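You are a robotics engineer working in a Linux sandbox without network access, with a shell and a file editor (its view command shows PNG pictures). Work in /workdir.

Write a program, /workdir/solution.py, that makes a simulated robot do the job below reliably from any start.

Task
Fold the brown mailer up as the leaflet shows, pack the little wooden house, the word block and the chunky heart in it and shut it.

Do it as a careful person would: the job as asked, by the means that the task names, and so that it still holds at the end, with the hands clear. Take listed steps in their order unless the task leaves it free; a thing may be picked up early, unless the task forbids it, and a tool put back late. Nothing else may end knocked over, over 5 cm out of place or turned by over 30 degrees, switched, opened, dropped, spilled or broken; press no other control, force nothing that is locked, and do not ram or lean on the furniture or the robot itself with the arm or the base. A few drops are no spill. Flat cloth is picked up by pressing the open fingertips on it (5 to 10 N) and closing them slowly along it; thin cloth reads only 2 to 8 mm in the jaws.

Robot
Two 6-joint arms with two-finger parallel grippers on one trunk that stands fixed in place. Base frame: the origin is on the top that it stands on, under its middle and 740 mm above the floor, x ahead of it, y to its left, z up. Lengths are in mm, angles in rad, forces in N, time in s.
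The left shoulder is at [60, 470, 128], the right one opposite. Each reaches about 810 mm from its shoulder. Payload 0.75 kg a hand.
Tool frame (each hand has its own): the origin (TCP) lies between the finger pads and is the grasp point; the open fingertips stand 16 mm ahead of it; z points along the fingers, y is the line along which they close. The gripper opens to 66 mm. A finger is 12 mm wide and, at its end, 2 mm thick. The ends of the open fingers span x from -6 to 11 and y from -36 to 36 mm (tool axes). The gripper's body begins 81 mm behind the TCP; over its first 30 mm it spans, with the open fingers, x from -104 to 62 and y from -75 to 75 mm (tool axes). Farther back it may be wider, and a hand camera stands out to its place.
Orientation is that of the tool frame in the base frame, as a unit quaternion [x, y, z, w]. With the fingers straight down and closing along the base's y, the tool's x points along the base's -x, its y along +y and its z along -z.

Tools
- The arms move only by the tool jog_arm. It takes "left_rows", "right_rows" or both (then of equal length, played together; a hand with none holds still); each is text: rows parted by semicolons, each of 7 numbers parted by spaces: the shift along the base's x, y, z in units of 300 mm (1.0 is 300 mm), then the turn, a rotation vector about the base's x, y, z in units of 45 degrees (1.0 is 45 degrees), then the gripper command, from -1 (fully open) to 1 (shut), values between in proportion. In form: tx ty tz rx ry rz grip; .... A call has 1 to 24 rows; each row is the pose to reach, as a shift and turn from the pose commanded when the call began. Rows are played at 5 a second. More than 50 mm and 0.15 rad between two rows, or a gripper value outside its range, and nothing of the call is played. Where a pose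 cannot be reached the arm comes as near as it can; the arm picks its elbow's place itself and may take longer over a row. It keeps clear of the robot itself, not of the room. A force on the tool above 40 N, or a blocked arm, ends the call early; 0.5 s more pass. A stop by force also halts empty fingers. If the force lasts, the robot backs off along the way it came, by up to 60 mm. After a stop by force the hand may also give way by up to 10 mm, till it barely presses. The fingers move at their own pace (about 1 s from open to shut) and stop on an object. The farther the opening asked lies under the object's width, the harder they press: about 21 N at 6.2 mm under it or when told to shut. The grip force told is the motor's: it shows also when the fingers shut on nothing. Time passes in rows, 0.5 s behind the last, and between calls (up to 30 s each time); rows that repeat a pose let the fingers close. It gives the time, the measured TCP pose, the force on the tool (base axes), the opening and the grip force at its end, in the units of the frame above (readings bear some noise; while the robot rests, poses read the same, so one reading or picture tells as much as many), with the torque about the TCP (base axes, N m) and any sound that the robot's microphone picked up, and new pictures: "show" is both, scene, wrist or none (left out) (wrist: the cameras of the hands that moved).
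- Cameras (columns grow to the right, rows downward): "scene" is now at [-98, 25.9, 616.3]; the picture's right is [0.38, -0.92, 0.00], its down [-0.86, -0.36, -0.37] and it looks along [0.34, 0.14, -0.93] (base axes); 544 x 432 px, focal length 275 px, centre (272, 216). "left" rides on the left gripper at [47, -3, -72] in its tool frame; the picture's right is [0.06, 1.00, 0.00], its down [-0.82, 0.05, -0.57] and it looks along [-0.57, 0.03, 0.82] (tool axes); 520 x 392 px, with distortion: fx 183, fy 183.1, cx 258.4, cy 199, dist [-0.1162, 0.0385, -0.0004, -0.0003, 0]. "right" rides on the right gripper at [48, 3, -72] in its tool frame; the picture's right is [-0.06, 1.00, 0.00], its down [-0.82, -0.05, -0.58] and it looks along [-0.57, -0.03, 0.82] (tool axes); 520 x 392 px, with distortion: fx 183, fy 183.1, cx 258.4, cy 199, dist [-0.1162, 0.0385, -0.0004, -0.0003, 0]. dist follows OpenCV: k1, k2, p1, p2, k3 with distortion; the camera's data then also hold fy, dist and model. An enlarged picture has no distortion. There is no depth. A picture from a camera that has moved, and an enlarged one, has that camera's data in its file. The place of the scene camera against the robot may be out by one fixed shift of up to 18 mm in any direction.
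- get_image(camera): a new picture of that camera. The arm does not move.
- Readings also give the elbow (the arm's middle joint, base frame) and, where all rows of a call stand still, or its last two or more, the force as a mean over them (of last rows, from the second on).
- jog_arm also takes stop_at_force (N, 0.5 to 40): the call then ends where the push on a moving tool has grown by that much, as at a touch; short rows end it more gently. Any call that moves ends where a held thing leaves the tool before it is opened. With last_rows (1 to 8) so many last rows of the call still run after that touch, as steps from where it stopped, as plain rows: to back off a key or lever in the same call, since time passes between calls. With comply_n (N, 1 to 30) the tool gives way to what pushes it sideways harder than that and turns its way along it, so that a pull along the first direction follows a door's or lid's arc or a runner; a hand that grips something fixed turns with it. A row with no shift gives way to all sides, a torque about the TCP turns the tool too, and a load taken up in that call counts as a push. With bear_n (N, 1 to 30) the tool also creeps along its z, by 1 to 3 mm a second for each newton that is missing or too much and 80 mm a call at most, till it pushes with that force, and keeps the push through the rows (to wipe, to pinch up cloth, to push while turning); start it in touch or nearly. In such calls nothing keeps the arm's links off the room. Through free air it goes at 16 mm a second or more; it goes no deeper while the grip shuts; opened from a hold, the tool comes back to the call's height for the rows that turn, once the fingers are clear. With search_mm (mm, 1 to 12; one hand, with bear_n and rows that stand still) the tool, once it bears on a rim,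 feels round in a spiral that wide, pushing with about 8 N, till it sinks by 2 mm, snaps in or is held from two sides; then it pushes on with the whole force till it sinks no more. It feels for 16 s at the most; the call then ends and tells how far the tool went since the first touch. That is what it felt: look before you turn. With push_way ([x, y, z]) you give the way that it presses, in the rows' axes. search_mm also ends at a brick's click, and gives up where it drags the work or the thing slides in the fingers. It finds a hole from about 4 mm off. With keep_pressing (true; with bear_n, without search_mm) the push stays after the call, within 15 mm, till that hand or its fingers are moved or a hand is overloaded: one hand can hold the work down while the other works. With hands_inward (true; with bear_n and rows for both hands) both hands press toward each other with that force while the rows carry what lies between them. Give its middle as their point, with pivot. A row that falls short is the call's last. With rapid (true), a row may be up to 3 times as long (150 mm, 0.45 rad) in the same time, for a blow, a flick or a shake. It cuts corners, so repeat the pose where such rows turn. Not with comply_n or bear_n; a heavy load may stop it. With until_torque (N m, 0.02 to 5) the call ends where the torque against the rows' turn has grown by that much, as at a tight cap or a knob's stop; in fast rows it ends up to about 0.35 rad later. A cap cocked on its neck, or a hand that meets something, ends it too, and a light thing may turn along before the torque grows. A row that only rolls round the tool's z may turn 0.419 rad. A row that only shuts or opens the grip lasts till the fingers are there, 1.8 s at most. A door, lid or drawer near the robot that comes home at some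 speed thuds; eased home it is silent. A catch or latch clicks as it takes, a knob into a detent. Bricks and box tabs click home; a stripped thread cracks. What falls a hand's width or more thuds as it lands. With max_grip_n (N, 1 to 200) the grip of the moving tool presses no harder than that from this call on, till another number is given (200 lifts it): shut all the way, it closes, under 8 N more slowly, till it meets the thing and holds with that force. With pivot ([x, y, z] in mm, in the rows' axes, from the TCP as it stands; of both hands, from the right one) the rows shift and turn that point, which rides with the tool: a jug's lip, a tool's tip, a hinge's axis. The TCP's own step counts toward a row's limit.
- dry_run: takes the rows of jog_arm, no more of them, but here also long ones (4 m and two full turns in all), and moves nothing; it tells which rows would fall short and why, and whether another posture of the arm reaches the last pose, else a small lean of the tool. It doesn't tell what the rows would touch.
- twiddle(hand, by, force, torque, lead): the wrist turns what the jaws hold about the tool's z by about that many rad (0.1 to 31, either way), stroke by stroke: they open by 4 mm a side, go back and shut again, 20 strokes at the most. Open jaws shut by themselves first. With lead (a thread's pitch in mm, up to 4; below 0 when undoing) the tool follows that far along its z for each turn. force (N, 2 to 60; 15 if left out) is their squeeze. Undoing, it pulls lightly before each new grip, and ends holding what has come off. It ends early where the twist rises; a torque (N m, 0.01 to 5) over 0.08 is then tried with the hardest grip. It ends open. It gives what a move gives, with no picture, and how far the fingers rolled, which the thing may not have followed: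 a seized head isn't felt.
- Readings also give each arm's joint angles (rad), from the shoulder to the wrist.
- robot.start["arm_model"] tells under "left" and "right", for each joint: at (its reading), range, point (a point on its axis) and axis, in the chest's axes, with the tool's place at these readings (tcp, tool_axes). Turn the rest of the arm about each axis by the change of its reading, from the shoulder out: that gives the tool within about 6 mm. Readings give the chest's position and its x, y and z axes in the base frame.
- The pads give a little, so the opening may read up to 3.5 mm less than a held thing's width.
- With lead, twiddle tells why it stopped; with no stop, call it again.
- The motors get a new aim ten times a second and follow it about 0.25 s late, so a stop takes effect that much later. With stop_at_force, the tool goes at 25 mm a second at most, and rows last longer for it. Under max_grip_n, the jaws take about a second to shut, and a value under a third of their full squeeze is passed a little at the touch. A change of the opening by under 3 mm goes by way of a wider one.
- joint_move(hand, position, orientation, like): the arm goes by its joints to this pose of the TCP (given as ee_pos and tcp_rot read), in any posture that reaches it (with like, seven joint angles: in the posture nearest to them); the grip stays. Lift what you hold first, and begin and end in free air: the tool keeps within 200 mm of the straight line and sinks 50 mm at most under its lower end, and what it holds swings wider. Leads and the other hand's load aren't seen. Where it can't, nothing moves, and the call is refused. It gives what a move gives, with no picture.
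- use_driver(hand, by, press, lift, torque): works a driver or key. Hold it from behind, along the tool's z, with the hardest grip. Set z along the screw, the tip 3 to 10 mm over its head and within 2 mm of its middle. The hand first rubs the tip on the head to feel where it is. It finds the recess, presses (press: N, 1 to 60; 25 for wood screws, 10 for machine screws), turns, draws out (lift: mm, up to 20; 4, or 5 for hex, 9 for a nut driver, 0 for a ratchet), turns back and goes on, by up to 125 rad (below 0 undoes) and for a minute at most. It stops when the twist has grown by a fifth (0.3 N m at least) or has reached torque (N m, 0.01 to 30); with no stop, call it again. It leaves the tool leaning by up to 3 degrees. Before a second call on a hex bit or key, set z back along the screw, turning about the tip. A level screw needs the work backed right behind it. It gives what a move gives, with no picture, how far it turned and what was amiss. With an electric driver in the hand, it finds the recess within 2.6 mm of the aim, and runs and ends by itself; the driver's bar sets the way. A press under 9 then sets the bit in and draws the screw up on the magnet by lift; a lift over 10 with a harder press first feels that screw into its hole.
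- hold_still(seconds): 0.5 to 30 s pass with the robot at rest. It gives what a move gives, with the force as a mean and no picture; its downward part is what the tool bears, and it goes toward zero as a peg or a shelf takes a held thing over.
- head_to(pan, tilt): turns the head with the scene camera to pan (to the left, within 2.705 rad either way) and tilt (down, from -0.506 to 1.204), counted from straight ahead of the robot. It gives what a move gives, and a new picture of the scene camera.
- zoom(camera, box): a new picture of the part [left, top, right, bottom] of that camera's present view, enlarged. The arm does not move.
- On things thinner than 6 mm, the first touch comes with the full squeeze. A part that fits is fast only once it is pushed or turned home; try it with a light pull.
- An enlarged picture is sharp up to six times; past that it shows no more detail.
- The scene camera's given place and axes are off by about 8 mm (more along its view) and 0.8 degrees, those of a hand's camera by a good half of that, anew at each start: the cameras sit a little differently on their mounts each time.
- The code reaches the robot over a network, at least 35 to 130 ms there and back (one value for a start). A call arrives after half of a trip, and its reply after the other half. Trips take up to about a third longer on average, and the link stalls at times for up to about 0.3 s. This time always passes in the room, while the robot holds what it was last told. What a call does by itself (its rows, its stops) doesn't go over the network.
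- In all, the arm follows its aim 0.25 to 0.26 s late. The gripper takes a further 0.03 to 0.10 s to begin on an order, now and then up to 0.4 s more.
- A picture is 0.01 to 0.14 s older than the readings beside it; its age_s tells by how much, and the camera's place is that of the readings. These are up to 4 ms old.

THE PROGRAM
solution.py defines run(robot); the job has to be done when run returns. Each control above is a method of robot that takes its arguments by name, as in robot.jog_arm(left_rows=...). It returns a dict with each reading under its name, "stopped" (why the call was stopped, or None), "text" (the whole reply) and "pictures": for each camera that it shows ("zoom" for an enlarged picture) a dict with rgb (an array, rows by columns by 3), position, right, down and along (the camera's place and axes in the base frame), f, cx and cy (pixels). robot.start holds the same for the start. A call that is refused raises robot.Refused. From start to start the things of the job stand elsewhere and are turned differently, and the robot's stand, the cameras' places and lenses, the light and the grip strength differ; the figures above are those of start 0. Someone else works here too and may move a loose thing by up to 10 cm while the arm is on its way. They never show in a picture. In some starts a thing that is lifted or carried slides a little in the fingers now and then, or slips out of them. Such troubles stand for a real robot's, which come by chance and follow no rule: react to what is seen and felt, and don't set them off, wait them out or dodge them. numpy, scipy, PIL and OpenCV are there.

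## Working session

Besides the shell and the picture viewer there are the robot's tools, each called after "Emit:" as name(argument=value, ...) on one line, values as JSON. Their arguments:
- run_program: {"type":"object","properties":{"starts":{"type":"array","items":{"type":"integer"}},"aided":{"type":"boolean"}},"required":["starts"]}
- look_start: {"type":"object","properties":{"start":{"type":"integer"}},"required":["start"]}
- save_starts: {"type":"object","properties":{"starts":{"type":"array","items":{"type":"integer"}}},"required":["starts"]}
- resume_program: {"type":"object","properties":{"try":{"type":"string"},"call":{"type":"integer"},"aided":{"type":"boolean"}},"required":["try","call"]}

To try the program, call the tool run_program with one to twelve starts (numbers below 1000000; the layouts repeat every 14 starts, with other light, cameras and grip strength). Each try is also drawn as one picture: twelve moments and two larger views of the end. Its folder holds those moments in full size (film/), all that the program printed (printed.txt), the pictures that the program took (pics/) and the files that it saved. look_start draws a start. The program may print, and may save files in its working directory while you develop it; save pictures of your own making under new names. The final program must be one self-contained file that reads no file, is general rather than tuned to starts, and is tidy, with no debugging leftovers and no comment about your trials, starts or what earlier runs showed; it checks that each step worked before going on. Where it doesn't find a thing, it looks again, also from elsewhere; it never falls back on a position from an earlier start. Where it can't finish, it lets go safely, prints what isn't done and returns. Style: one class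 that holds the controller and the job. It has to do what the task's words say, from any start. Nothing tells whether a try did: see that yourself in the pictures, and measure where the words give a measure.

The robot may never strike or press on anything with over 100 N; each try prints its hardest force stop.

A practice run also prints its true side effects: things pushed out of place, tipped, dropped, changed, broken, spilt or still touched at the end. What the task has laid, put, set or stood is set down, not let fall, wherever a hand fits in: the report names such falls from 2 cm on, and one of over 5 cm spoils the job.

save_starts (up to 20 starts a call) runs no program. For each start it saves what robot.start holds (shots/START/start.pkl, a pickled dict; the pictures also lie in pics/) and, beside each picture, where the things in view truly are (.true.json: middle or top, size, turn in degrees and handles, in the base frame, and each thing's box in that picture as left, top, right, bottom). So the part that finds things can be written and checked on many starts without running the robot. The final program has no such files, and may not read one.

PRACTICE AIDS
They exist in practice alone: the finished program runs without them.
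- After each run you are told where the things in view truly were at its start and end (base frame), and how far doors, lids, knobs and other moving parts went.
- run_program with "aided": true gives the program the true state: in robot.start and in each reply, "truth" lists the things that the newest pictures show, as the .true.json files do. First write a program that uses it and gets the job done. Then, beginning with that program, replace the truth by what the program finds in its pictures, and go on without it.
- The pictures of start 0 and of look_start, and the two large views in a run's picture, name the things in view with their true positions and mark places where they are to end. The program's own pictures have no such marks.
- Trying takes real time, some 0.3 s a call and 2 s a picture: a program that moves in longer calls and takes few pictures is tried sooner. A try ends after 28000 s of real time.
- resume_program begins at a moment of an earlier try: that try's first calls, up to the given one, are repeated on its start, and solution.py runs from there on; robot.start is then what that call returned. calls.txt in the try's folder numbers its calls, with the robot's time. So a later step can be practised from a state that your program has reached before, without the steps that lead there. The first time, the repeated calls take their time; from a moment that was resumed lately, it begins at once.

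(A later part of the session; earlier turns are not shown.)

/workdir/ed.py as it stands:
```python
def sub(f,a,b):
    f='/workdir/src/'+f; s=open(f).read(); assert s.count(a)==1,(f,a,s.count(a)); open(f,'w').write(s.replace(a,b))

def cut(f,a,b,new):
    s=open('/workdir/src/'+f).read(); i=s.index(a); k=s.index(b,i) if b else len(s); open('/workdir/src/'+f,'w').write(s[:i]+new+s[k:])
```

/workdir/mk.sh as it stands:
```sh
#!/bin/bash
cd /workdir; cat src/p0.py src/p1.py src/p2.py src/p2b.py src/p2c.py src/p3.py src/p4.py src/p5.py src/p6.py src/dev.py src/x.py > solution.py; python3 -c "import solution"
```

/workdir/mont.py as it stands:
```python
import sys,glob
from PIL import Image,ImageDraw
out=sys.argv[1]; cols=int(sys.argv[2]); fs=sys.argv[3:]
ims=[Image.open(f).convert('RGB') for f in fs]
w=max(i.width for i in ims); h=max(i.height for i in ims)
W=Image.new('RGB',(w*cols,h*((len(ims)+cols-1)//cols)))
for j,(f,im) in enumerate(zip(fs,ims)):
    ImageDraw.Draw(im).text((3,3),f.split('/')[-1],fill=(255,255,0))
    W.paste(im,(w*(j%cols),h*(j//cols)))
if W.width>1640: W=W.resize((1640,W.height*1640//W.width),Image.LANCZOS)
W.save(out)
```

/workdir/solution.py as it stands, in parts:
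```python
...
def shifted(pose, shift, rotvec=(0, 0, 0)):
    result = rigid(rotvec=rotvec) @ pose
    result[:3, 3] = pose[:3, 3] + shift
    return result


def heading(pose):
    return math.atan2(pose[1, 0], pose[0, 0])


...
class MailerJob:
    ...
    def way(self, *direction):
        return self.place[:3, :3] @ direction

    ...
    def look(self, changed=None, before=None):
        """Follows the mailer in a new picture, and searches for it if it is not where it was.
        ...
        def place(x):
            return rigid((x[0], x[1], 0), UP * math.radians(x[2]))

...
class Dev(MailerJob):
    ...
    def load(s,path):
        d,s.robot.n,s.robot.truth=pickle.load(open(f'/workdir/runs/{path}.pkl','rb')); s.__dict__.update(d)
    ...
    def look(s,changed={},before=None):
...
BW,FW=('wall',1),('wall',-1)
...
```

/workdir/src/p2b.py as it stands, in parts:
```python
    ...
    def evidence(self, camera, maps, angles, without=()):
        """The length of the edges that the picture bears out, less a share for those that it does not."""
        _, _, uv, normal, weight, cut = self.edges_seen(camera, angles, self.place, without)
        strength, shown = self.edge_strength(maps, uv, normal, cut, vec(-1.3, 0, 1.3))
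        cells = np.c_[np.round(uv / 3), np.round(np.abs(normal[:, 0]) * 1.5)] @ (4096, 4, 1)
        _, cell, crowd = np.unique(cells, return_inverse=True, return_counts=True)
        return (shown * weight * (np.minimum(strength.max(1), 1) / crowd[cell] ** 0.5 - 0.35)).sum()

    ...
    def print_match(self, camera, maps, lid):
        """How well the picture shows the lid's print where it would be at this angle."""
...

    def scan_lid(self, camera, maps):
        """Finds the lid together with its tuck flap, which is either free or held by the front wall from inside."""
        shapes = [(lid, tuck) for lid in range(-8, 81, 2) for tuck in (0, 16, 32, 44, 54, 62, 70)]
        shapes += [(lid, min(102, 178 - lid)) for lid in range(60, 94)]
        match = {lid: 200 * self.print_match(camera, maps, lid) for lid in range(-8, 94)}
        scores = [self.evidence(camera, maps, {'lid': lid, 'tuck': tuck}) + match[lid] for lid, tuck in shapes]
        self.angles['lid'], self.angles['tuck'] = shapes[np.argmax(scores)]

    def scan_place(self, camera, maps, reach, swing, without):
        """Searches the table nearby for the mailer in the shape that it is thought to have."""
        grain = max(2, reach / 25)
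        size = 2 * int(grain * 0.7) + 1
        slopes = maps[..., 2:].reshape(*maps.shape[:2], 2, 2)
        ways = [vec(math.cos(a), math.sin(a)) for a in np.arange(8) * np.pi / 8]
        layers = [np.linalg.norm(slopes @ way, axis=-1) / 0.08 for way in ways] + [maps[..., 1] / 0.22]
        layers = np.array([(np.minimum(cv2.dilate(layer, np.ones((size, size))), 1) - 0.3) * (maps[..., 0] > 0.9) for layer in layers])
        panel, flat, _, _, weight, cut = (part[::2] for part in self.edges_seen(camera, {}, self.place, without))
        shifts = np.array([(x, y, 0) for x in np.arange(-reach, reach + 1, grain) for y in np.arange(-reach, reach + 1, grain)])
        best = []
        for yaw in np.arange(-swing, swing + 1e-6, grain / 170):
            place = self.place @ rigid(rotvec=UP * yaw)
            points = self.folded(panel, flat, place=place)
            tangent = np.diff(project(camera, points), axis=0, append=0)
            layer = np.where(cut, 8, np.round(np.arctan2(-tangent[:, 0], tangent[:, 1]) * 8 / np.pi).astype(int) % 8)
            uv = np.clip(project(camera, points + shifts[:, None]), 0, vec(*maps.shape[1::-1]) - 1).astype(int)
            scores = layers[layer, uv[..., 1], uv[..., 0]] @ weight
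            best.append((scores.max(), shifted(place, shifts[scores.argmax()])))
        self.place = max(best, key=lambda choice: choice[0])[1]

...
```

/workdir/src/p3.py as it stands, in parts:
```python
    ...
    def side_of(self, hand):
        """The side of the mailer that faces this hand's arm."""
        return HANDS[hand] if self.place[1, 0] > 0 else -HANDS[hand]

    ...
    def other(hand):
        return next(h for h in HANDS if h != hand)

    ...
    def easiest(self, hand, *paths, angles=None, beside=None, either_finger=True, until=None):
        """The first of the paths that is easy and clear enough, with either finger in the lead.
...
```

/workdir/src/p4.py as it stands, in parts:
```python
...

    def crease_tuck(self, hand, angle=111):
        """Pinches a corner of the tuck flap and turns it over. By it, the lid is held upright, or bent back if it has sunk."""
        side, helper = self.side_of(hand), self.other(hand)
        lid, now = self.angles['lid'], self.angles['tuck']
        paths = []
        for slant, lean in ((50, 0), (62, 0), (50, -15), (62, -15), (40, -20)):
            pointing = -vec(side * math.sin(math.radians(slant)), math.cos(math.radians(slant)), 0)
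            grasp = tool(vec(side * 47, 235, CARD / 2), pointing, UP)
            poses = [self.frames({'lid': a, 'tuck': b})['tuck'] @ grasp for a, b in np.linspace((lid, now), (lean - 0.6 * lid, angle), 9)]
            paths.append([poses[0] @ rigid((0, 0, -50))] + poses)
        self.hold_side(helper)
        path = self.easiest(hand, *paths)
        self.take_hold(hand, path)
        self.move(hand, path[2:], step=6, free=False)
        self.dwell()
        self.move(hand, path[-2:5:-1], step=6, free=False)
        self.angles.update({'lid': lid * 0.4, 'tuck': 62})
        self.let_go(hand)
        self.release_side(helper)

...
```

View /workdir/v/a.png

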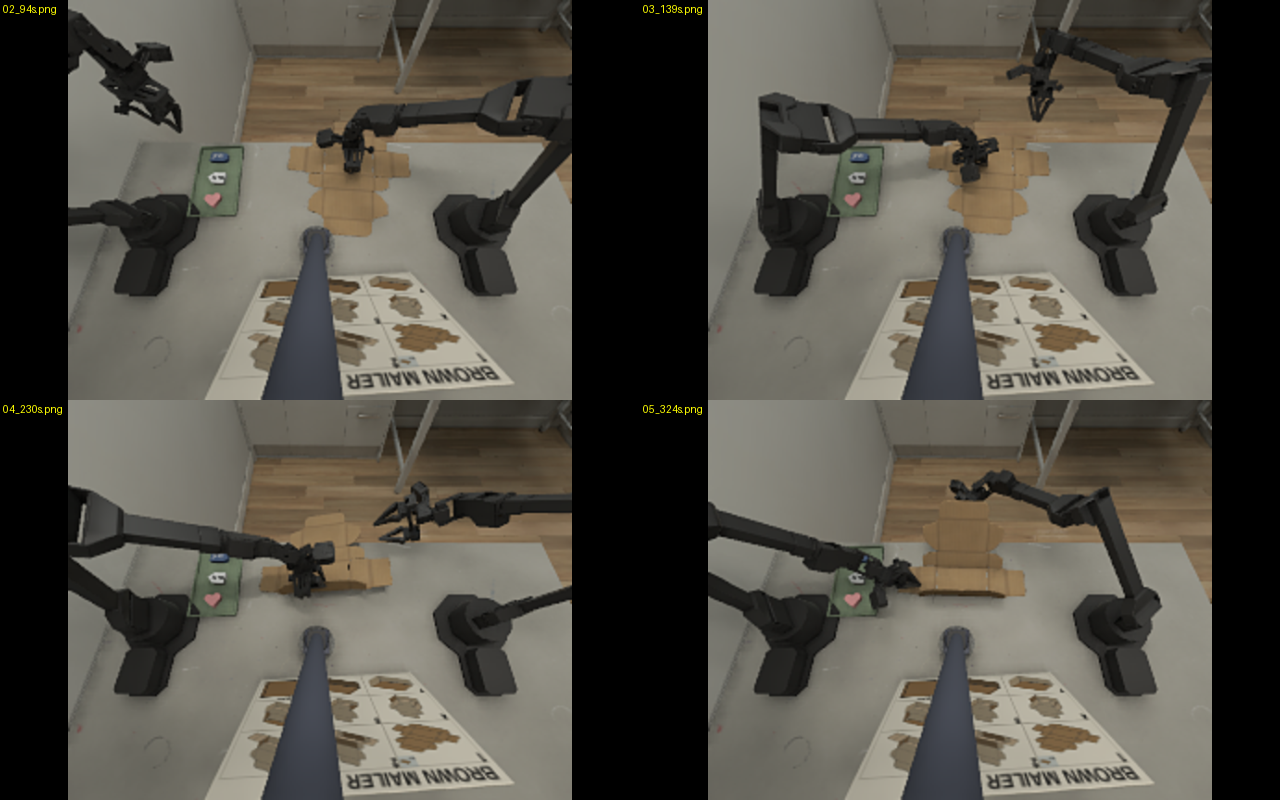

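```bash
cd /workdir && python3 - <<'E'
import cv2,glob,numpy as np
fs=sorted(glob.glob('runs/070_start57/film/*.png'))
ims=[]
for f in fs:
    im=cv2.imread(f); h,w=im.shape[:2]
    c=im[int(h*0.28):int(h*0.65),int(w*0.12):int(w*0.5)]
    c=cv2.resize(c,(320,250)); cv2.putText(c,f.split('/')[-1],(3,14),0,0.45,(0,255,255)); ims.append(c)
cv2.imwrite('v/a.png',np.vstack([np.hstack(ims[i:i+4]) for i in range(0,12,4)]))
E
sed -n 260,571p src/p3.py
```

```text
        self.arrive(hand, path, 40)
        self.move(hand, path[1], step=12)
        self.pinch[hand] = (36, 45)
        self.grip(hand, 0)

    def carrying(self, pose, places):
        """The poses of a hand that holds the mailer as it goes through these places."""
        return [place @ np.linalg.inv(self.place) @ pose for place in places]

    def let_go(self, hand):
        """Opens a pinch as wide, and draws the hand back as far, as was noted when it closed."""
        opening, length = self.pinch.pop(hand)
        self.grip(hand, opening)
        self.trail[hand] = [(self.goal(hand) @ rigid((0, 0, -length)), opening)]
        self.retrace(hand)

    def mast_gap(self, place, front=20):
        """How far from the mast the panels are that stand, with the front wall at least this high."""
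        rim = self.folded(EDGE_PANEL, EDGE_POINT, {FRONT_WALL: max(self.angles[FRONT_WALL], front)}, place)
        return np.linalg.norm(rim[rim[:, 2] > 8, :2], axis=1).min() - MAST_RADIUS

    def room(self, place):
        """How far the mailer at a place is from the tray, the leaflet, the arms' bases and the mast."""
        rim = self.folded(EDGE_PANEL, EDGE_POINT, place=place)
        bases = [model['point'][0, :2] for model in self.model.values()]
        return vec(outside(self.tray, rim[rim[:, 2] < 30]).min(), self.leaflet_gap(rim).min(),
                   cdist(rim[:, :2], bases).min() - BASE_RADIUS, self.mast_gap(place))

    def demand_room(self, course):
        """On its way through these places, the mailer may not come much nearer to anything than at both ends."""
        course = [self.place, *course]
        rooms = np.array([self.room(place) for place in course[:1] + in_steps(course, 12)])
        self.demand((np.minimum(rooms[[0, -1]].min(0), 12) - rooms).max() / 10, 'the mailer has no room to pass')

    def good_place(self, wish, passing=False, start=None):
        """The place nearest to a wished x, y and yaw at which the mailer has room to be worked on, or to pass."""
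        support = [(0, 70, 0), *np.insert(PANELS['floor']['outline'], 2, 0, 1) * (0.5 if passing else 1)]
        leeway = (20, 30, 0.01 if passing or self.angles[FRONT_WALL] < 60 else 10)

        def place(x):
            return rigid((x[0], x[1], 0), UP * math.radians(x[2]))

        def costs(x):
            spare = np.r_[self.room(place(x)) - (22 if passing else 33, 5, 10, 25), outside(self.void, apply(place(x), support)).min() - 5,
                          np.linalg.norm(apply(place(x), (0, -52, 0))) - 130]
            return np.r_[(x - wish) / leeway, np.minimum(spare, 0) / 3]

        return place(least_squares(costs, wish if start is None else np.r_[start[:2, 3], wish[2]]).x)

    def usual_place(self):
        return vec(215, -20 * np.sign(self.tray_middle[1]), -90)

    def drag_blank(self, hand, place):
        """Presses both open fingertips on the flat mailer and draws it to a place, without a turn."""
        ways = [(self.way(x * lean, y * lean, -1), self.way(y, x, 0)) for lean in (0, 0.4, -0.4) for x, y in ((1, 0), (0, 1))]
        grasps = [[tool(self.at(0, 20, z), way, closing) for z in (CARD + 8, CARD)] for way, closing in ways]
        self.demand_room([place])
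        path = self.easiest(hand, *(grasp + self.carrying(grasp[1], [place]) for grasp in grasps))
        self.arrive(hand, path, JAW)
        self.press(hand, 10, 8)
        self.move(hand, self.carrying(self.goal(hand), [place]), step=4, free=False, push=-UP * 10)
        self.place = place
        self.move(hand, shifted(self.goal(hand), UP * 20), free=False)
        self.leave(hand)

    def move_mailer(self, hand, place):
        """Draws the mailer by a wall to a place. In a wide turn the lid swings away from the tray."""
        side, now, way = self.side_of(hand), heading(self.place), np.sign(self.tray_middle[1])
        change = way * ((way * (heading(place) - now) + 1.2) % (2 * np.pi) - 1.2)
        course = [self.place]
        for share in np.arange(1, 18) / 18 if abs(change) > 1.2 else ():
            wish = np.r_[self.usual_place()[:2], math.degrees(now + change * share)]
            wish[:2] += (self.place[:2, 3] - wish[:2]) * max(0, 1 - 3 * share)
            course.append(self.good_place(wish, True, course[-1]))
        courses = [course[1:] + [place], course[1:12]][:1 + (abs(change) > 2.4)]
        self.demand_room(courses[0])
        grasps = [self.pinch_poses(side, x, lean) for x, lean in ((0, 0), (0, 20), (side * 45, 10))]
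        if self.locked(side):
            grasps.append([tool(self.at(side * 84, -8, z), self.lean(side, -90, 65), self.way(1, 0, 0)) for z in (75, 35, 35)])
        path = self.easiest(hand, *(grasp + self.carrying(grasp[2], course) for course in courses for grasp in grasps), until=3)
        self.take_hold(hand, path)
        try:
            self.move(hand, [shifted(pose, UP * 2) for pose in path[2:]] + path[-1:], step=10)
        finally:
            place = self.goal(hand) @ np.linalg.inv(path[2]) @ self.place
            self.place = rigid((*place[:2, 3], 0), UP * heading(place))
        self.let_go(hand)

    def tilted(self, side, angle, fulcrum):
        """The mailer's place with one side raised."""
        return self.place @ turn(vec(0, -side, 0), math.radians(angle), vec(-side * fulcrum, 0, 0))

    def raise_back(self, hand):
        """Gets a finger under the back wall and swings it up. While it lies flat, the other hand tilts the mailer for that."""
        side, helper, now = self.side_of(hand), self.other(hand), self.angles[BACK_WALL]
        pointing, flat = self.lean(side, 0, 28), now < 25
        entry = [(0, 165, -14), (0, 74, -10)] if flat else [(now, 165, 10), (now, 74, 6)]
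        path = []
        for angle, along, off in entry + [(a, 74, 0) for a in np.linspace(15 if flat else now, 110, 8)]:
            inward = self.frames({BACK_WALL: angle})[BACK_WALL][:3, 2]
            inward = unit(inward - pointing * (pointing @ inward))
            path.append(tool(self.on_panel(BACK_WALL, angle, 48, side * along, off) + inward * JAW / 2, pointing, inward))
        path = self.easiest(hand, path)
        if flat:
            grasps = [self.pinch_poses(-side, side * 20, lean) for lean in (25, 10)]
            grasp = self.easiest(helper, *(g + self.carrying(g[2], [self.tilted(side, 13, 130)]) for g in grasps))
            self.take_hold(helper, grasp)
            self.move(helper, grasp[2:], step=6)
        self.arrive(hand, path, JAW)
        self.move(hand, path[1], step=10)
        if flat:
            self.move(helper, grasp[2], step=6)
            self.let_go(helper)
        self.hold_down(helper, 0, 4, yaws=(-90, -100, -70), pitches=(70, 74), force=17, angles={BACK_WALL: 94}, beside=path)
        self.move(hand, path[2:], step=8, free=False)
        self.dwell()
        self.move(hand, path[:4:-1] + [shifted(path[5], self.way(side * 100, 0, 30))], step=10, free=False)
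        self.leave(hand)
        self.angles[BACK_WALL] = 54
        self.leave(helper)

    def bend_back(self, hand):
        """Pushes the back wall right over, while the other hand holds a side flap, clear of the lid."""
        side, helper, now = self.side_of(hand), self.other(hand), self.angles[BACK_WALL]
        angle = self.overbend_angle(BACK_WALL, 142)
        paths = []
        for yaw in (50, 42, 30):
            arc = [tool(self.on_panel(BACK_WALL, a, 45, -side * 52), self.lean(side, yaw, np.interp(a, (70, 130), (27, 55))), UP)
                   for a in np.linspace(max(now, 55), angle, 9)]
            paths.append([shifted(arc[0], self.way(side * x, 90, 5)) for x in np.linspace(170, 0, 12)] + arc)
        path = self.easiest(hand, *paths, angles=[{}] * 12 + [{BACK_WALL: 135}] * 9)
        path = path[:1] + path[11:]
        self.hold_down(helper, -side * 134, -22, yaws=(0, -15), pitches=(46, 52, 58), force=20, angles={BACK_WALL: 120})
        self.arrive(hand, path, 0)
        self.move(hand, path[1])
        self.move(hand, path[2:], step=7, free=False)
        self.overbend(hand, BACK_WALL, angle)
        self.move(hand, path[:2:-1], step=12, free=False)
        self.move(hand, path[1::-1], free=False)
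        self.leave(hand)
        self.leave(helper)
        self.angles[BACK_WALL] = 88

    def ear_point(self, name, angle, reach, height, off):
        """A point by an ear's outer face, with its wall all but upright."""
        wall = PANELS[name]['parent']
        point = PANELS[name]['crease'] + vec(name[1] * reach, wall[1] * (52.5 + height), -CARD / 2 - off)
        return apply(self.frames({wall: 88, name: angle})[name], point)

    def hold_back(self, hand, angle, force=4):
        """Pinches the lid from the side, across its wing, and sets the back wall upright with it."""
        name, side = ('wall', BACK), self.side_of(hand)
        frame = self.frames()['lid']
        upright = self.frames({name: angle})['lid'] @ np.linalg.inv(frame)
        grasps = []
        for reach, x, pitch in ((20, 68, 15), (30, 72, 28)):
            pointing = frame[:3, :3] @ vec(-side * math.cos(math.radians(pitch)), -math.sin(math.radians(pitch)), 0)
            pose = tool(self.on_panel('lid', self.angles['lid'], reach, side * x, -CARD / 2), pointing, frame[:3, 2])
            grasps.append([shifted(pose, -pointing * 70), pose, upright @ pose])
        grasp = self.easiest(hand, *grasps, angles={('wing', side): 90})
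        self.arrive(hand, grasp, 50)
        self.move(hand, grasp[1])
        self.pinch[hand] = (60, 75)
        self.move(hand, shifted(grasp[1], frame[:3, 2] * 2), step=3, openings=[0])
        self.grip(hand, 0)
        self.move(hand, grasp[2], step=4, free=False, push=-UP * force)
        self.angles[name] = angle

    def fold_back_ear(self, hand, angle=143):
        """Sweeps an ear inward with the shut fingertips, low down, so that its wall stays as it is."""
        side, helper = self.side_of(hand), self.other(hand)
        name = ('ear', side, BACK)
        now = self.angles[name]
        self.hold_back(helper, 89)
        arc = [(now, 22), *((a, 3) for a in np.linspace(now, angle, 10))]
        courses = (((28, -22, -37), (51, 38, 38), (16, -42, -7)), ((3, -54, -75), (36, 47, 55), (79, 147, 97)),
                   ((17, -11, -55), (50, 40, 52), (-2, -20, -46)))
        paths = [[self.leaning(self.ear_point(name, a, 40, 18, off), side, *(np.interp(a, (10, 70, 140), part) for part in course))
                  for a, off in arc] for course in courses]
        path = self.easiest(hand, *paths, angles={name: 90, ('wing', side): 25})
        path = [shifted(path[0], self.way(side * 50, 0, 0))] + path
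        self.arrive(hand, path, 0)
        self.move(hand, path[1])
        self.move(hand, path[2:], step=6, free=False)
        self.dwell()
        self.move(hand, path[:6:-1] + [shifted(path[7], self.way(side * 35, -10, 10))], step=10, free=False)
        self.leave(hand)
        self.let_go(helper)
        self.angles[name] = 85

    def hold_front(self, hand, x, angle, beside=None):
        """Pinches the front wall, sets it upright and presses it on the table."""
        grasp = self.easiest(hand, *(self.pinch_poses(self.side_of(hand), x, lean, angle) for lean in (30, 20, 40, 10)), beside=beside)
        self.take_hold(hand, grasp)
        self.move(hand, grasp[2], free=False)
        self.press(hand, 8, 0)
        self.angles[FRONT_WALL] = angle

    def fold_front_ear(self, hand, angle=143):
        """Sweeps an ear inward with the shut fingertips while the other hand holds its wall."""
        side, helper = self.side_of(hand), self.other(hand)
        name = ('ear', side, FRONT)
        now = self.angles[name]
        self.hold_front(helper, -side * 30, 88)
        arc = [(now, 20), *((a, 5) for a in np.linspace(now, angle, 10))]
        points = [self.ear_point(name, a, 38, 30, off) for a, off in arc]
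        ways = [self.lean(side, yaw, pitch) for yaw, pitch in ((0, 85), (-40, 82), (0, 75))]
        path = self.easiest(hand, *([tool(p, way, self.way(*closing)) for p in points] for way in ways for closing in ((1, 0, 0), (0, 1, 0))),
                            angles={name: 90})
        self.arrive(hand, path, 0)
        self.move(hand, path[1:], step=6, free=False)
        self.dwell()
        self.move(hand, path[:5:-1] + [shifted(path[6], self.way(side * 30, 0, 10))], step=10, free=False)
        self.leave(hand)
        self.let_go(helper)
        self.angles[name] = 85

    def flap_point(self, side, outer, roll, reach, along, off=0):
        """A point on the face of the inner wall that began underneath, with the side flap rolled up so far."""
        name = ('inner', side)
        frame = self.frames({('outer', side): outer, ('top', side): roll / 2, name: roll / 2})[name]
        return apply(frame, PANELS[name]['crease'] + vec(side * reach, along, -CARD / 2 - off))

    def raise_side(self, hand):
        """One hand tilts the mailer, the other gets a finger under a side flap and curls it up."""
        side, helper = self.side_of(hand), self.other(hand)
        stages = ((22, 12), (35, 22), (50, 35), (65, 47), (80, 62), (90, 76), (90, 90))
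        paths = []
        for yaw in (0, 20, 35, 50, -20):
            under = self.at(side * 190, 10, 16)
            points = [under + self.way(side * 40, 0, 0), under, *(self.flap_point(side, *stage, 34, -10) for stage in stages)]
            ways = [self.lean(side, *angles) for angles in np.linspace((yaw, 38), (-12, 55), 9)]
            paths.append([self.lower_finger([point], way, 45)[0] for point, way in zip(points, ways)])
        path = self.easiest(hand, *paths)
        tilted = self.tilted(side, 7.5, 92 if self.angles['outer', -side] > 45 else 130)
        grasps = [self.pinch_poses(-side, -side * x, lean, 91) for x, lean in ((30, 30), (30, 20), (30, 10), (15, 8), (40, -8))]
        grasp = self.easiest(helper, *(g + self.carrying(g[2], [tilted]) for g in grasps))
        self.take_hold(helper, grasp)
        self.move(helper, grasp[2:], step=6)
        self.arrive(hand, path, 45)
        self.move(hand, path[1], step=10)
        self.move(helper, grasp[2], step=6)
        self.press(helper, 10, 0)
        self.move(hand, path[2:], step=8, free=False)
        self.dwell()
        self.move(hand, path[:3:-1] + [shifted(path[4], self.way(side * 25, 0, 0))], step=10, free=False)
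        self.angles.update(flap(side, 54, 50))
        self.leave(hand)
        self.let_go(helper)

    def lock_side(self, hand):
        """One finger rolls the inner wall over and down, the other holds the outer wall up, and they pinch the two."""
        side, helper = self.side_of(hand), self.other(hand)
        outer, roll = self.angles['outer', side], self.angles['top', side] + self.angles['inner', side]
        pairs = []
        for angle, bend, off in ((outer, roll, 15), (outer, roll, 0), ((outer + 90) / 2, (roll + 70) / 2, 0)):
            upper = self.flap_point(side, angle, bend, 38, 0, off)
            pairs.append((upper + self.way(side * 39, 0, -36), upper))
        for bend, reach in ((70, 38), (90, 38), (110, 40), (125, 43), (140, 46), (156, 47), (180, 43)):
            upper = self.flap_point(side, 90, bend, reach, 0)
            pairs.append((self.at(side * 93, 0, min(42, upper[2])), upper))
        if self.locked(side):
            pairs[:9] = [(self.at(side * 100, 0, z), self.at(side * 62, 0, z)) for z in np.linspace(80, 24, 9)]
        openings = [np.linalg.norm(upper - lower) for lower, upper in pairs]
        poses = [tool((lower + upper) / 2, np.cross(upper - lower, self.way(0, side, 0)), upper - lower) for lower, upper in pairs]
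        paths = [[shifted(pose, self.way(0, along, 0), pose[:3, 1] * lean * np.sign(pose[:3, 0] @ self.way(0, 1, 0)))
                  for pose, lean in zip(poses, np.radians(np.interp(range(10), (3, 7), leans)))]
                 for along, leans in ((-10, (38, 10)), (-10, (50, 10)), (-10, (25, 10)), (4, (50, 35)), (4, (0, 35)))]
        path = self.easiest(hand, *paths, angles={**flap(side, 90, 180), BACK_WALL: 90})
        if self.angles[BACK_WALL] < min(86, self.angles[FRONT_WALL]):
            self.hold_back(helper, 91)
        else:
            self.hold_front(helper, -side * 45, 90, beside=path)
        self.arrive(hand, path, openings[0])
        self.locking = side
        self.seated.discard(side)
        self.move(hand, path[1:4], step=4, free=False, openings=openings[1:4])
        self.work(hand, path[4:9], openings[4:9])
        for rise in (0, 3, 5):
            self.work(hand, [shifted(path[9], UP * rise)], [17])
            self.squeeze(hand, 5)
            if self.width(hand) < 10.5:
                break
        self.bear({hand: -UP * 9})
        self.squeeze(hand, 9.5)
        self.squeeze(hand, 14)
        self.angles.update(flap(side, 90, 180))
        self.retrace(hand)
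        self.let_go(helper)

    def squeeze(self, hand, opening, start=None):
        """Moves the fingers slowly."""
        with contextlib.suppress(Failed):
            self.follow({hand: [self.command(hand, opening=width) for width in np.linspace(start or self.opening[hand], opening, 20)]})

    def seat_side(self, hand, force=20):
        """Presses the top of a side wall with the back of a finger, to drive its tabs home."""
        side = self.side_of(hand)
        paths = [[tool(self.at(side * 77, -8, 68), self.lean(side, yaw, pitch), UP)] for yaw, pitch in ((-30, 48), (0, 48), (20, 48), (-45, 48))]
        self.seated.add(side)
        self.arrive(hand, self.easiest(hand, *paths), 0)
        self.locking = side
        self.press(hand, 8, 9)
        self.dwell(1)
        self.bear({hand: -UP * force})
        self.dwell(4)
        self.release_side(hand)

    def work(self, hand, path, openings):
        """Moves the hand and its fingers slowly, with a pause at each pose."""
        for pose, opening in zip(path, openings):
            self.move(hand, pose, step=4, free=False, openings=[opening])
```

View /workdir/v/a.png

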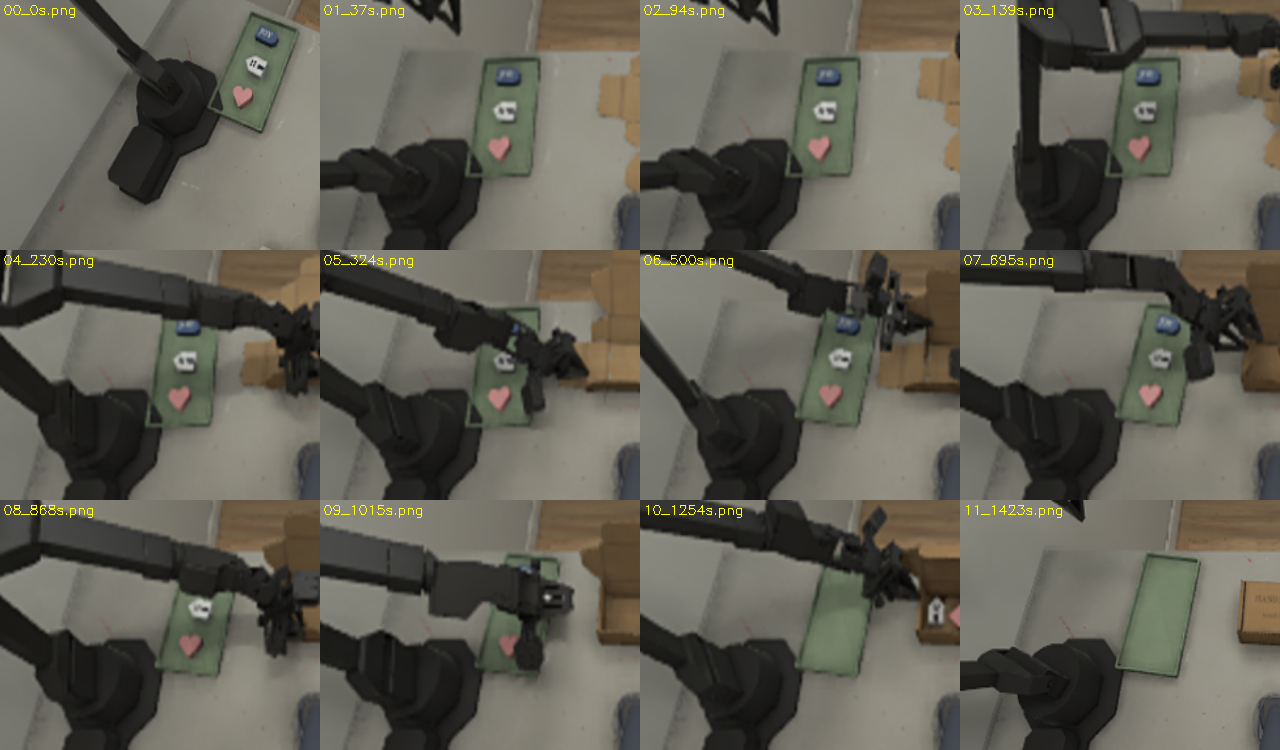

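```bash
cd /workdir && cat tr.py; python3 mont.py v/a.png 3 runs/070_start57/pics/{172,192,204,228,243,263}_zoom.png; python3 tr.py 070_start57 170 205 left 2>&1 | cut -c1-160 | head -70
```

```text
"""tr.py RUN from to hand: tip path in the mailer's frame, least gap over the rows"""
import sys,ast
from ov import *
np.set_printoptions(precision=0,suppress=True,linewidth=200)
def fine(j,h,P,q,w):
    fr=np.array(list(j.frames().values()))[EDGE_PANEL]; pts=np.einsum('nij,nj->ni',fr[:,:3,:3],EDGE_POINT-UP*1.5)+fr[:,:3,3]
    loc=apply(np.linalg.inv(P),pts); out=[]
    boxes=list(HAND_BOXES)+[((-14,14),(w/2+1,w/2+15),(-66,-30)),((-14,14),(-w/2-15,-w/2-1),(-66,-30))]
    for k,b in enumerate(boxes):
        b=np.array(b,float); d=np.abs(loc-b.mean(1))-(b[:,1]-b[:,0])/2; d=np.linalg.norm(np.maximum(d,0),axis=1)+np.minimum(d.max(1),0)
        out.append((round(d.min()),k,list(PANELS)[EDGE_PANEL[d.argmin()]]))
    a,b=j.forward(h,q)[2][[2,4]]; t=np.clip((pts-a)@(b-a)/((b-a)@(b-a)),0,1); d=np.linalg.norm(pts-a-t[:,None]*(b-a),axis=1)-40
    out.append((round(d.min()),'arm',list(PANELS)[EDGE_PANEL[d.argmin()]]))
    return min(out,key=lambda x:x[0])
run,a,b,h=sys.argv[1],int(sys.argv[2]),int(sys.argv[3]),sys.argv[4]
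j=load(run,a); Rp=replies(run); I=np.linalg.inv(j.place)
m=a-1
while h+'_ee_pos' not in Rp[m]: m-=1
j.reply=Rp[m]
for n in range(a,b+1):
    if h+'_ee_pos' not in Rp.get(n,{}): continue
    kw=ast.literal_eval(Rp[n]['head'].split(' ',2)[2]); P0=j.pose(h)@rigid((0,0,-16)); q=j.joints(h)+j.offset[h]; j.reply=Rp[n]
    if h+'_rows' in kw:
        gs=[]
        for i,r in enumerate(kw[h+'_rows'].split(';')):
            r=np.array(r.split(),float); P=shifted(P0,r[:3]*300,r[3:6]*np.pi/4)@rigid((0,0,16)); q=j.inverse(h,P,q); gs.append((fine(j,h,P,q,33*(1-r[6])),i,apply(I,P[:3,3])))
        P=I@j.pose(h)
        print(n,len(gs),'tip',P[:3,3],'z',(P[:3,2]*100),'F',I[:3,:3]@j.force(h),'w',j.width(h),'min',*min(gs,key=lambda g:g[0][0]))
180 24 tip [-386.  265.  427.] z [  0. 100.   7.] F [2. 1. 2.] w 0.0 min (245, 1, ('wing', -1)) 0 [-394.   65.  202.]
181 1 tip [-375.  264.  430.] z [  5. 100.   9.] F [1. 0. 1.] w 0.0 min (333, 2, 'tuck') 0 [-374.  264.  429.]
183 9 tip [-173.   84.  129.] z [ 81.  -4. -59.] F [1. 0. 2.] w 0.0 min (69, 6, ('wing', -1)) 8 [-175.   80.  125.]
184 6 tip [-172.   83.   20.] z [ 81.  -4. -58.] F [-3. -0.  8.] w 0.0 min (32, 5, ('inner', -1)) 5 [-172.   84.   19.]
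185 1 tip [-172.   84.   20.] z [ 81.  -4. -59.] F [-4. -5. 17.] w 0.0 min (33, 5, ('inner', -1)) 0 [-172.   84.   20.]
186 3 tip [-125.   87.   19.] z [ 81.  -4. -59.] F [-8. -3.  7.] w 0.0 min (11, 6, ('ear', -1, 1)) 2 [-119.   87.   22.]
187 24 tip [-118.   26.   16.] z [ 63.  37. -68.] F [-2.  0. -7.] w 0.0 min (16, 6, ('ear', -1, 1)) 0 [-126.   78.   26.]
188 24 tip [-66.  15.  19.] z [ 20.  56. -80.] F [-6. -1.  2.] w 0.0 min (0, 0, ('wall', -1)) 21 [-84.  12.   6.]
189 2 tip [-57.  23.  18.] z [ 15.  55. -82.] F [-6. -1.  1.] w 0.0 min (10, 0, ('wall', -1)) 0 [-62.  21.  19.]
192 16 tip [-135.    3.   26.] z [ 38.  55. -74.] F [ 5.  1. -2.] w 0.0 min (6, 0, ('ear', -1, -1)) 4 [-75.   8.  28.]
193 7 tip [-134.    3.  127.] z [ 39.  55. -74.] F [ 1.  1. -4.] w 0.0 min (35, 0, ('ear', -1, -1)) 0 [-133.    4.   38.]
194 11 tip [-356.  258.  338.] z [ 13.  95. -30.] F [-0.  2. -2.] w 0.0 min (54, 5, ('wing', -1)) 1 [-148.   62.  160.]
196 24 tip [-382.   50.  197.] z [  -0.   -1. -100.] F [ 1.  3. -3.] w 0.0 min (186, 5, ('wing', -1)) 15 [-229.   83.  258.]
```

View /workdir/v/a.png

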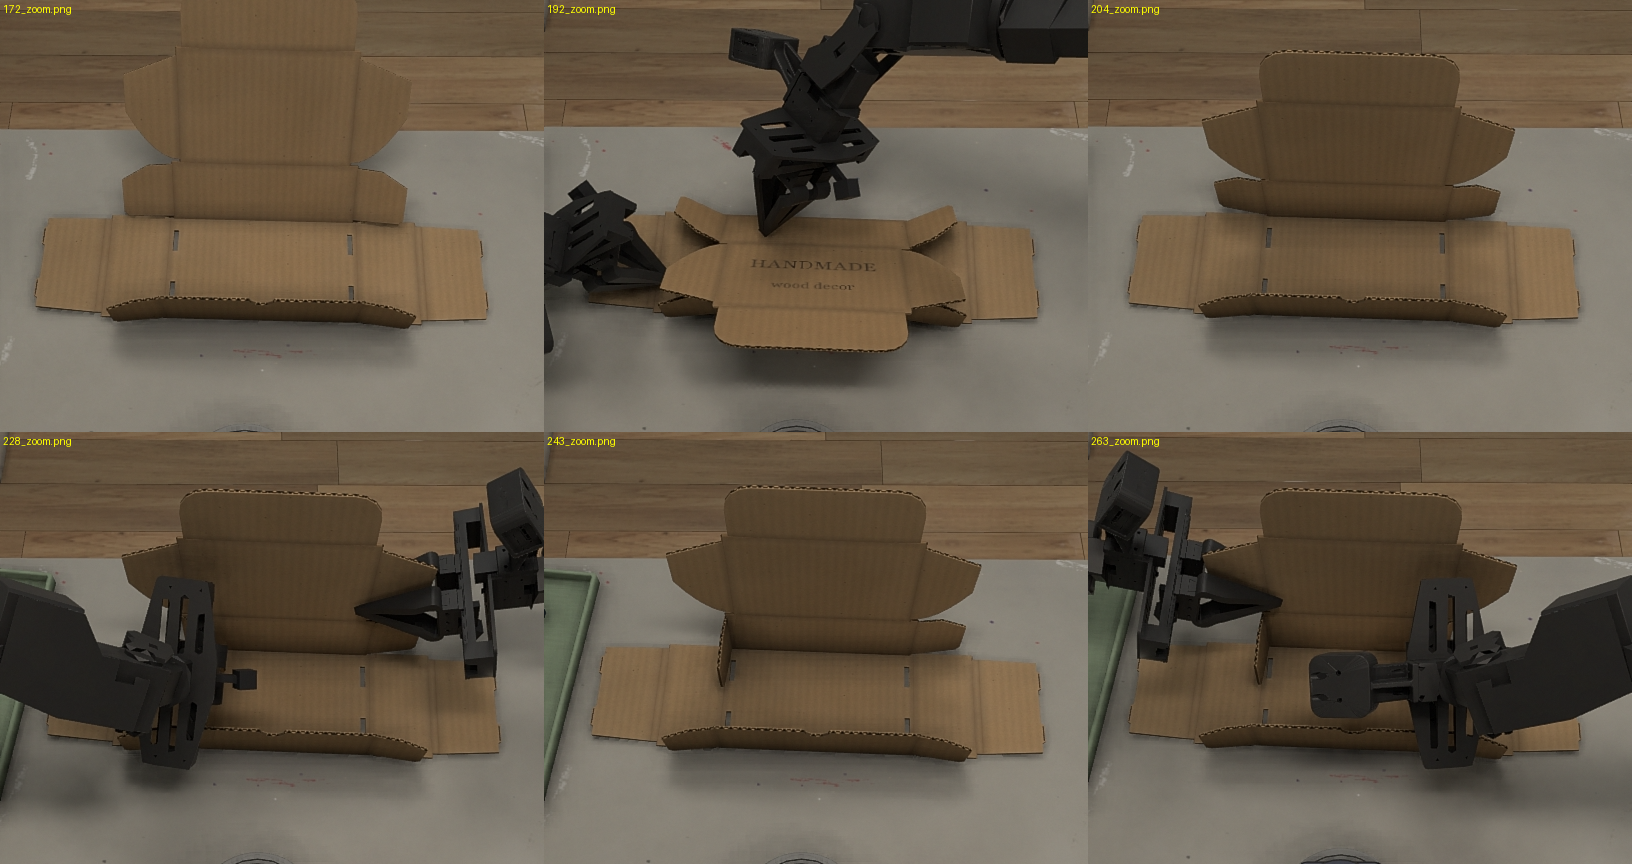

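```bash
cd /workdir
LID=1 timeout 560 python3 trk.py 070_start{10,24,38,52,64,78} > o0.txt &
cd /workdir && cp solution.py sol_old.py && cat > e_.py <<'E'
from ed import sub,cut
sub('p3.py',"""        path = self.easiest(hand, *paths, angles={name: 90, ('wing', side): 25})
        path = [shifted(path[0], self.way(side * 50, 0, 0))] + path
""","""        paths = [[shifted(path[0], self.way(side * 50, 0, rise)), *path] for path in paths for rise in (0, 18)]
        path = self.easiest(hand, *paths, angles={name: 90, ('wing', side): 25})
""")
cut('p2b.py','    def scan_lid(','    def scan_place(','''    def scan_lid(self, camera, maps):
        """Finds the lid together with its tuck flap, which is either free or held by the front wall from inside."""
        match = {lid: 200 * self.print_match(camera, maps, lid) for lid in range(-8, 94)}

        def score(shape):
            return self.evidence(camera, maps, {'lid': shape[0], 'tuck': shape[1]}) + match[shape[0]]

        shapes = [(lid, tuck) for lid in range(-8, 81, 2) for tuck in (0, 16, 32, 44, 54, 62, 70)]
        best = max(shapes + [(lid, min(102, 178 - lid)) for lid in range(60, 94)], key=score)
        if best[0] < 30:
            best = max(itertools.product(range(max(best[0] - 4, -8), best[0] + 5, 2), np.arange(0, 105, 2.5)), key=score)
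        self.angles['lid'], self.angles['tuck'] = best

''')
sub('p4.py','''    def crease_tuck(self, hand, angle=111):
        """Pinches a corner of the tuck flap and turns it over. By it, the lid is held upright, or bent back if it has sunk."""
        side, helper = self.side_of(hand), self.other(hand)
        lid, now = self.angles['lid'], self.angles['tuck']
''','''    def crease_tuck(self, hand):
        """Pinches a corner of the tuck flap and bends it so that it will rest at some 62 degrees.

        By the flap, the lid is held upright, or bent back if it has sunk.
        """
        side, helper = self.side_of(hand), self.other(hand)
        lid, now = self.angles['lid'], self.angles['tuck']
        angle = np.interp(now, (48, 66, 90), (111, 66, 25))
''')
E
sleep 5; python3 e_.py && ./mk.sh && (LID=1 timeout 500 python3 trk.py 070_start{80,10,24,38,52,64,78} | cut -c1-200); wait; echo; cut -c1-200 o0.txt; rm sol_old.py
```

```text
80 591 lid=0/None tuck=64/None w=-0,-0 0.90 4s [1. 1.] 0  | 
80 616 lid=1/None tuck=78/None w=-0,1 0.87 8s [0. 1.] 0  | 
80 745 lid=37/None tuck=72/None w=89,91 0.81 2s [1. 1.] 0  | 
80 774 lid=2/None tuck=81/None w=83,92 0.85 9s [0. 0.] 0  | 
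80 802 lid=6/None tuck=80/None w=83,92 0.86 4s [0. 1.] 0  | 
80 830 lid=5/None tuck=81/None w=85,92 0.86 4s [0. 1.] 0  | 
10 721 lid=-0/None tuck=64/64.1 w=-1,0 0.93 4s [0. 0.] 0  | 
10 848 lid=74/None tuck=87/None w=84,91 0.75 7s [0. 0.] 0  | 
10 862 lid=90/None tuck=84/None w=84,91 0.78 6s [1. 1.] 0  | 
24 615 lid=-1/None tuck=65/None w=-0,0 0.90 4s [1. 1.] 0  | 
24 749 lid=76/None tuck=100/None w=87,90 0.79 7s [1. 1.] 0  | 
24 763 lid=90/None tuck=84/None w=87,90 0.77 6s [1. 1.] 0  | 
38 658 lid=-10/None tuck=55/61.1 w=8,8 0.67 34s [0. 0.] 0 tuck=-6 w+=8 w-=7 | tuck=61 w+=0 w-=1
38 785 lid=74/None tuck=95/None w=85,90 0.71 7s [1. 1.] 0  | 
38 796 lid=90/None tuck=84/None w=85,90 0.78 5s [1. 1.] 0  | 
52 667 lid=0/None tuck=68/62.3 w=4,5 0.88 4s [0. 1.] 0  | 
52 796 lid=77/None tuck=95/None w=84,94 0.72 7s [0. 1.] 0  | 
52 808 lid=90/None tuck=84/None w=84,94 0.81 2s [0. 1.] 0  | 
64 585 lid=-3/None tuck=60/61.1 w=-1,-1 0.90 4s [ 1. -1.] 0  | 
64 711 lid=77/None tuck=94/None w=90,84 0.81 3s [ 1. -0.] 0  | 
64 722 lid=90/None tuck=84/None w=90,84 0.81 2s [ 1. -0.] 0  | 
78 553 lid=-3/None tuck=61/None w=-2,-1 0.89 9s [ 1. -0.] 0  | 
78 680 lid=77/None tuck=93/None w=91,87 0.79 7s [ 1. -0.] 0  | 
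78 691 lid=90/None tuck=84/None w=91,87 0.80 6s [ 1. -1.] 0  | 

10 721 lid=-0/None tuck=64/64.1 w=-1,0 0.93 3s [0. 0.] 0  | 
10 848 lid=74/None tuck=87/None w=84,91 0.75 7s [0. 0.] 0  | 
10 862 lid=90/None tuck=84/None w=84,91 0.78 5s [1. 1.] 0  | 
24 615 lid=-1/None tuck=65/None w=-0,0 0.90 2s [1. 1.] 0  | 
24 749 lid=76/None tuck=100/None w=87,90 0.79 6s [1. 1.] 0  | 
24 763 lid=90/None tuck=84/None w=87,90 0.77 5s [1. 1.] 0  | 
38 658 lid=-1/None tuck=60/61.1 w=-0,0 0.87 7s [1. 0.] 0  | 
38 785 lid=74/None tuck=95/None w=85,90 0.71 7s [1. 1.] 0  | 
38 796 lid=90/None tuck=84/None w=85,90 0.78 6s [1. 1.] 0  | 
52 667 lid=0/None tuck=68/62.3 w=4,5 0.88 3s [0. 1.] 0  | 
52 796 lid=77/None tuck=95/None w=84,94 0.72 7s [0. 1.] 0  | 
52 808 lid=90/None tuck=84/None w=84,94 0.81 2s [0. 1.] 0  | 
64 585 lid=-2/None tuck=60/61.1 w=-2,-1 0.89 3s [ 2. -1.] 0  | 
64 711 lid=77/None tuck=94/None w=90,84 0.81 3s [ 1. -0.] 0  | 
64 722 lid=90/None tuck=84/None w=90,84 0.81 2s [ 1. -0.] 0  | 
78 553 lid=-3/None tuck=61/None w=-1,-1 0.91 7s [ 1. -0.] 0  | 
78 680 lid=77/None tuck=93/None w=91,87 0.79 7s [ 1. -0.] 0  | 
78 691 lid=90/None tuck=84/None w=91,87 0.80 6s [ 1. -1.] 0  | 
```

```bash
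cd /workdir && cat > t_.py <<'E'
import pickle,sys
from solution import *
class R:
    start=pickle.load(open('/workdir/shots/2/start.pkl','rb'))
class T(MailerJob):
    def scene_shot(s,*a): return s.cam
    def corrected(s,c): return c
    def scan_lid(s,cam,maps):
        print('BW',s.angles[BW],s.place[:2,3],np.degrees(heading(s.place)))
        for lid in range(-8,9,2): print(lid,round(200*s.print_match(cam,maps,lid)),[round(s.evidence(cam,maps,{'lid':lid,'tuck':t})) for t in np.arange(45,80,2.5)])
        super().scan_lid(cam,maps); print('->',s.angles['lid'],s.angles['tuck'])
    def track(s,*a):
        r=super().track(*a); print('track',r,s.angles[BW],s.angles['lid'],s.angles['tuck']); return r
run=sys.argv[1]; ns=[int(a) for a in sys.argv[2:]]
for n,cam,P,A,guess,before,changed in pickle.load(open(f'runs/{run}/log.pkl','rb')):
    if n not in ns: continue
    print(A.get(BW),guess[1][BW])
    j=T(R); j.cam=cam; j.place,j.angles=guess[0],dict(guess[1]); j.latched={1,-1}
    j.look(changed,before)
E
python3 t_.py 070_start38 658 | head -36 | cut -c1-150
```

```text
None 89.17348748981962
BW 89.17348748981962 [210.   14.5] -86.8616374639874
-8 0 [145, 144, 145, 145, 145, 146, 155, 186, 189, 158, 149, 148, 149, 149]
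-6 0 [112, 131, 130, 130, 138, 171, 173, 143, 132, 132, 132, 133, 132, 132]
-4 0 [106, 107, 113, 149, 149, 119, 108, 108, 108, 108, 108, 108, 108, 108]
-2 0 [108, 144, 144, 113, 102, 102, 102, 102, 103, 104, 104, 104, 104, 104]
0 0 [144, 110, 103, 102, 103, 103, 103, 104, 104, 104, 104, 104, 104, 105]
2 0 [111, 112, 112, 112, 112, 113, 113, 113, 113, 113, 113, 113, 113, 113]
4 0 [105, 105, 106, 105, 105, 106, 106, 106, 106, 106, 106, 106, 106, 106]
6 0 [101, 101, 102, 101, 101, 101, 101, 101, 101, 101, 101, 101, 101, 101]
8 0 [86, 86, 86, 86, 86, 86, 86, 86, 86, 86, 86, 86, 86, 86]
-> -8 65.0
track (np.float64(0.6677671125317944), np.float64(168.4744177277471)) 85.05075282799362 -9.994599147555059 55.10831937973029
BW 89.17348748981962 [211.   17.5] -85.88423887229362
-8 0 [159, 156, 156, 156, 157, 157, 158, 194, 202, 193, 161, 160, 159, 159]
-6 0 [135, 149, 150, 149, 151, 184, 194, 186, 153, 152, 151, 152, 152, 152]
-4 0 [118, 118, 119, 152, 162, 153, 120, 119, 119, 119, 119, 119, 118, 118]
-2 0 [104, 137, 146, 135, 104, 104, 104, 104, 105, 105, 105, 105, 105, 105]
0 0 [145, 128, 101, 101, 101, 102, 102, 102, 103, 103, 103, 103, 103, 103]
2 0 [102, 102, 103, 103, 103, 104, 105, 105, 106, 107, 107, 108, 108, 109]
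4 0 [105, 105, 105, 105, 105, 105, 105, 106, 106, 106, 106, 106, 106, 106]
6 0 [100, 100, 100, 100, 100, 100, 100, 101, 101, 101, 101, 101, 101, 101]
8 0 [86, 86, 86, 86, 87, 87, 87, 87, 87, 87, 87, 87, 87, 87]
-> -8 65.0
track (np.float64(0.668943385044808), np.float64(168.3683563547601)) 84.95927596254388 -9.831005391560703 55.02102371808031
BW 89.17348748981962 [210.4  14.1] -85.95164567172084
-8 0 [155, 154, 154, 155, 154, 154, 158, 197, 199, 172, 159, 158, 158, 158]
-6 0 [123, 140, 140, 141, 143, 183, 185, 156, 143, 143, 143, 143, 143, 143]
-4 0 [108, 109, 112, 153, 153, 125, 112, 111, 111, 111, 111, 111, 111, 111]
-2 0 [101, 141, 142, 111, 99, 99, 99, 99, 100, 100, 100, 100, 101, 101]
0 0 [131, 98, 88, 89, 89, 89, 90, 90, 90, 90, 91, 91, 90, 91]
2 0 [100, 100, 100, 101, 101, 101, 102, 102, 101, 102, 102, 102, 102, 102]
4 0 [98, 98, 99, 99, 99, 99, 99, 99, 99, 99, 99, 99, 99, 99]
6 0 [95, 95, 95, 95, 95, 95, 95, 95, 95, 95, 95, 95, 95, 95]
8 0 [81, 81, 81, 81, 81, 81, 82, 81, 82, 82, 82, 82, 82, 82]
-> -8 65.0
```

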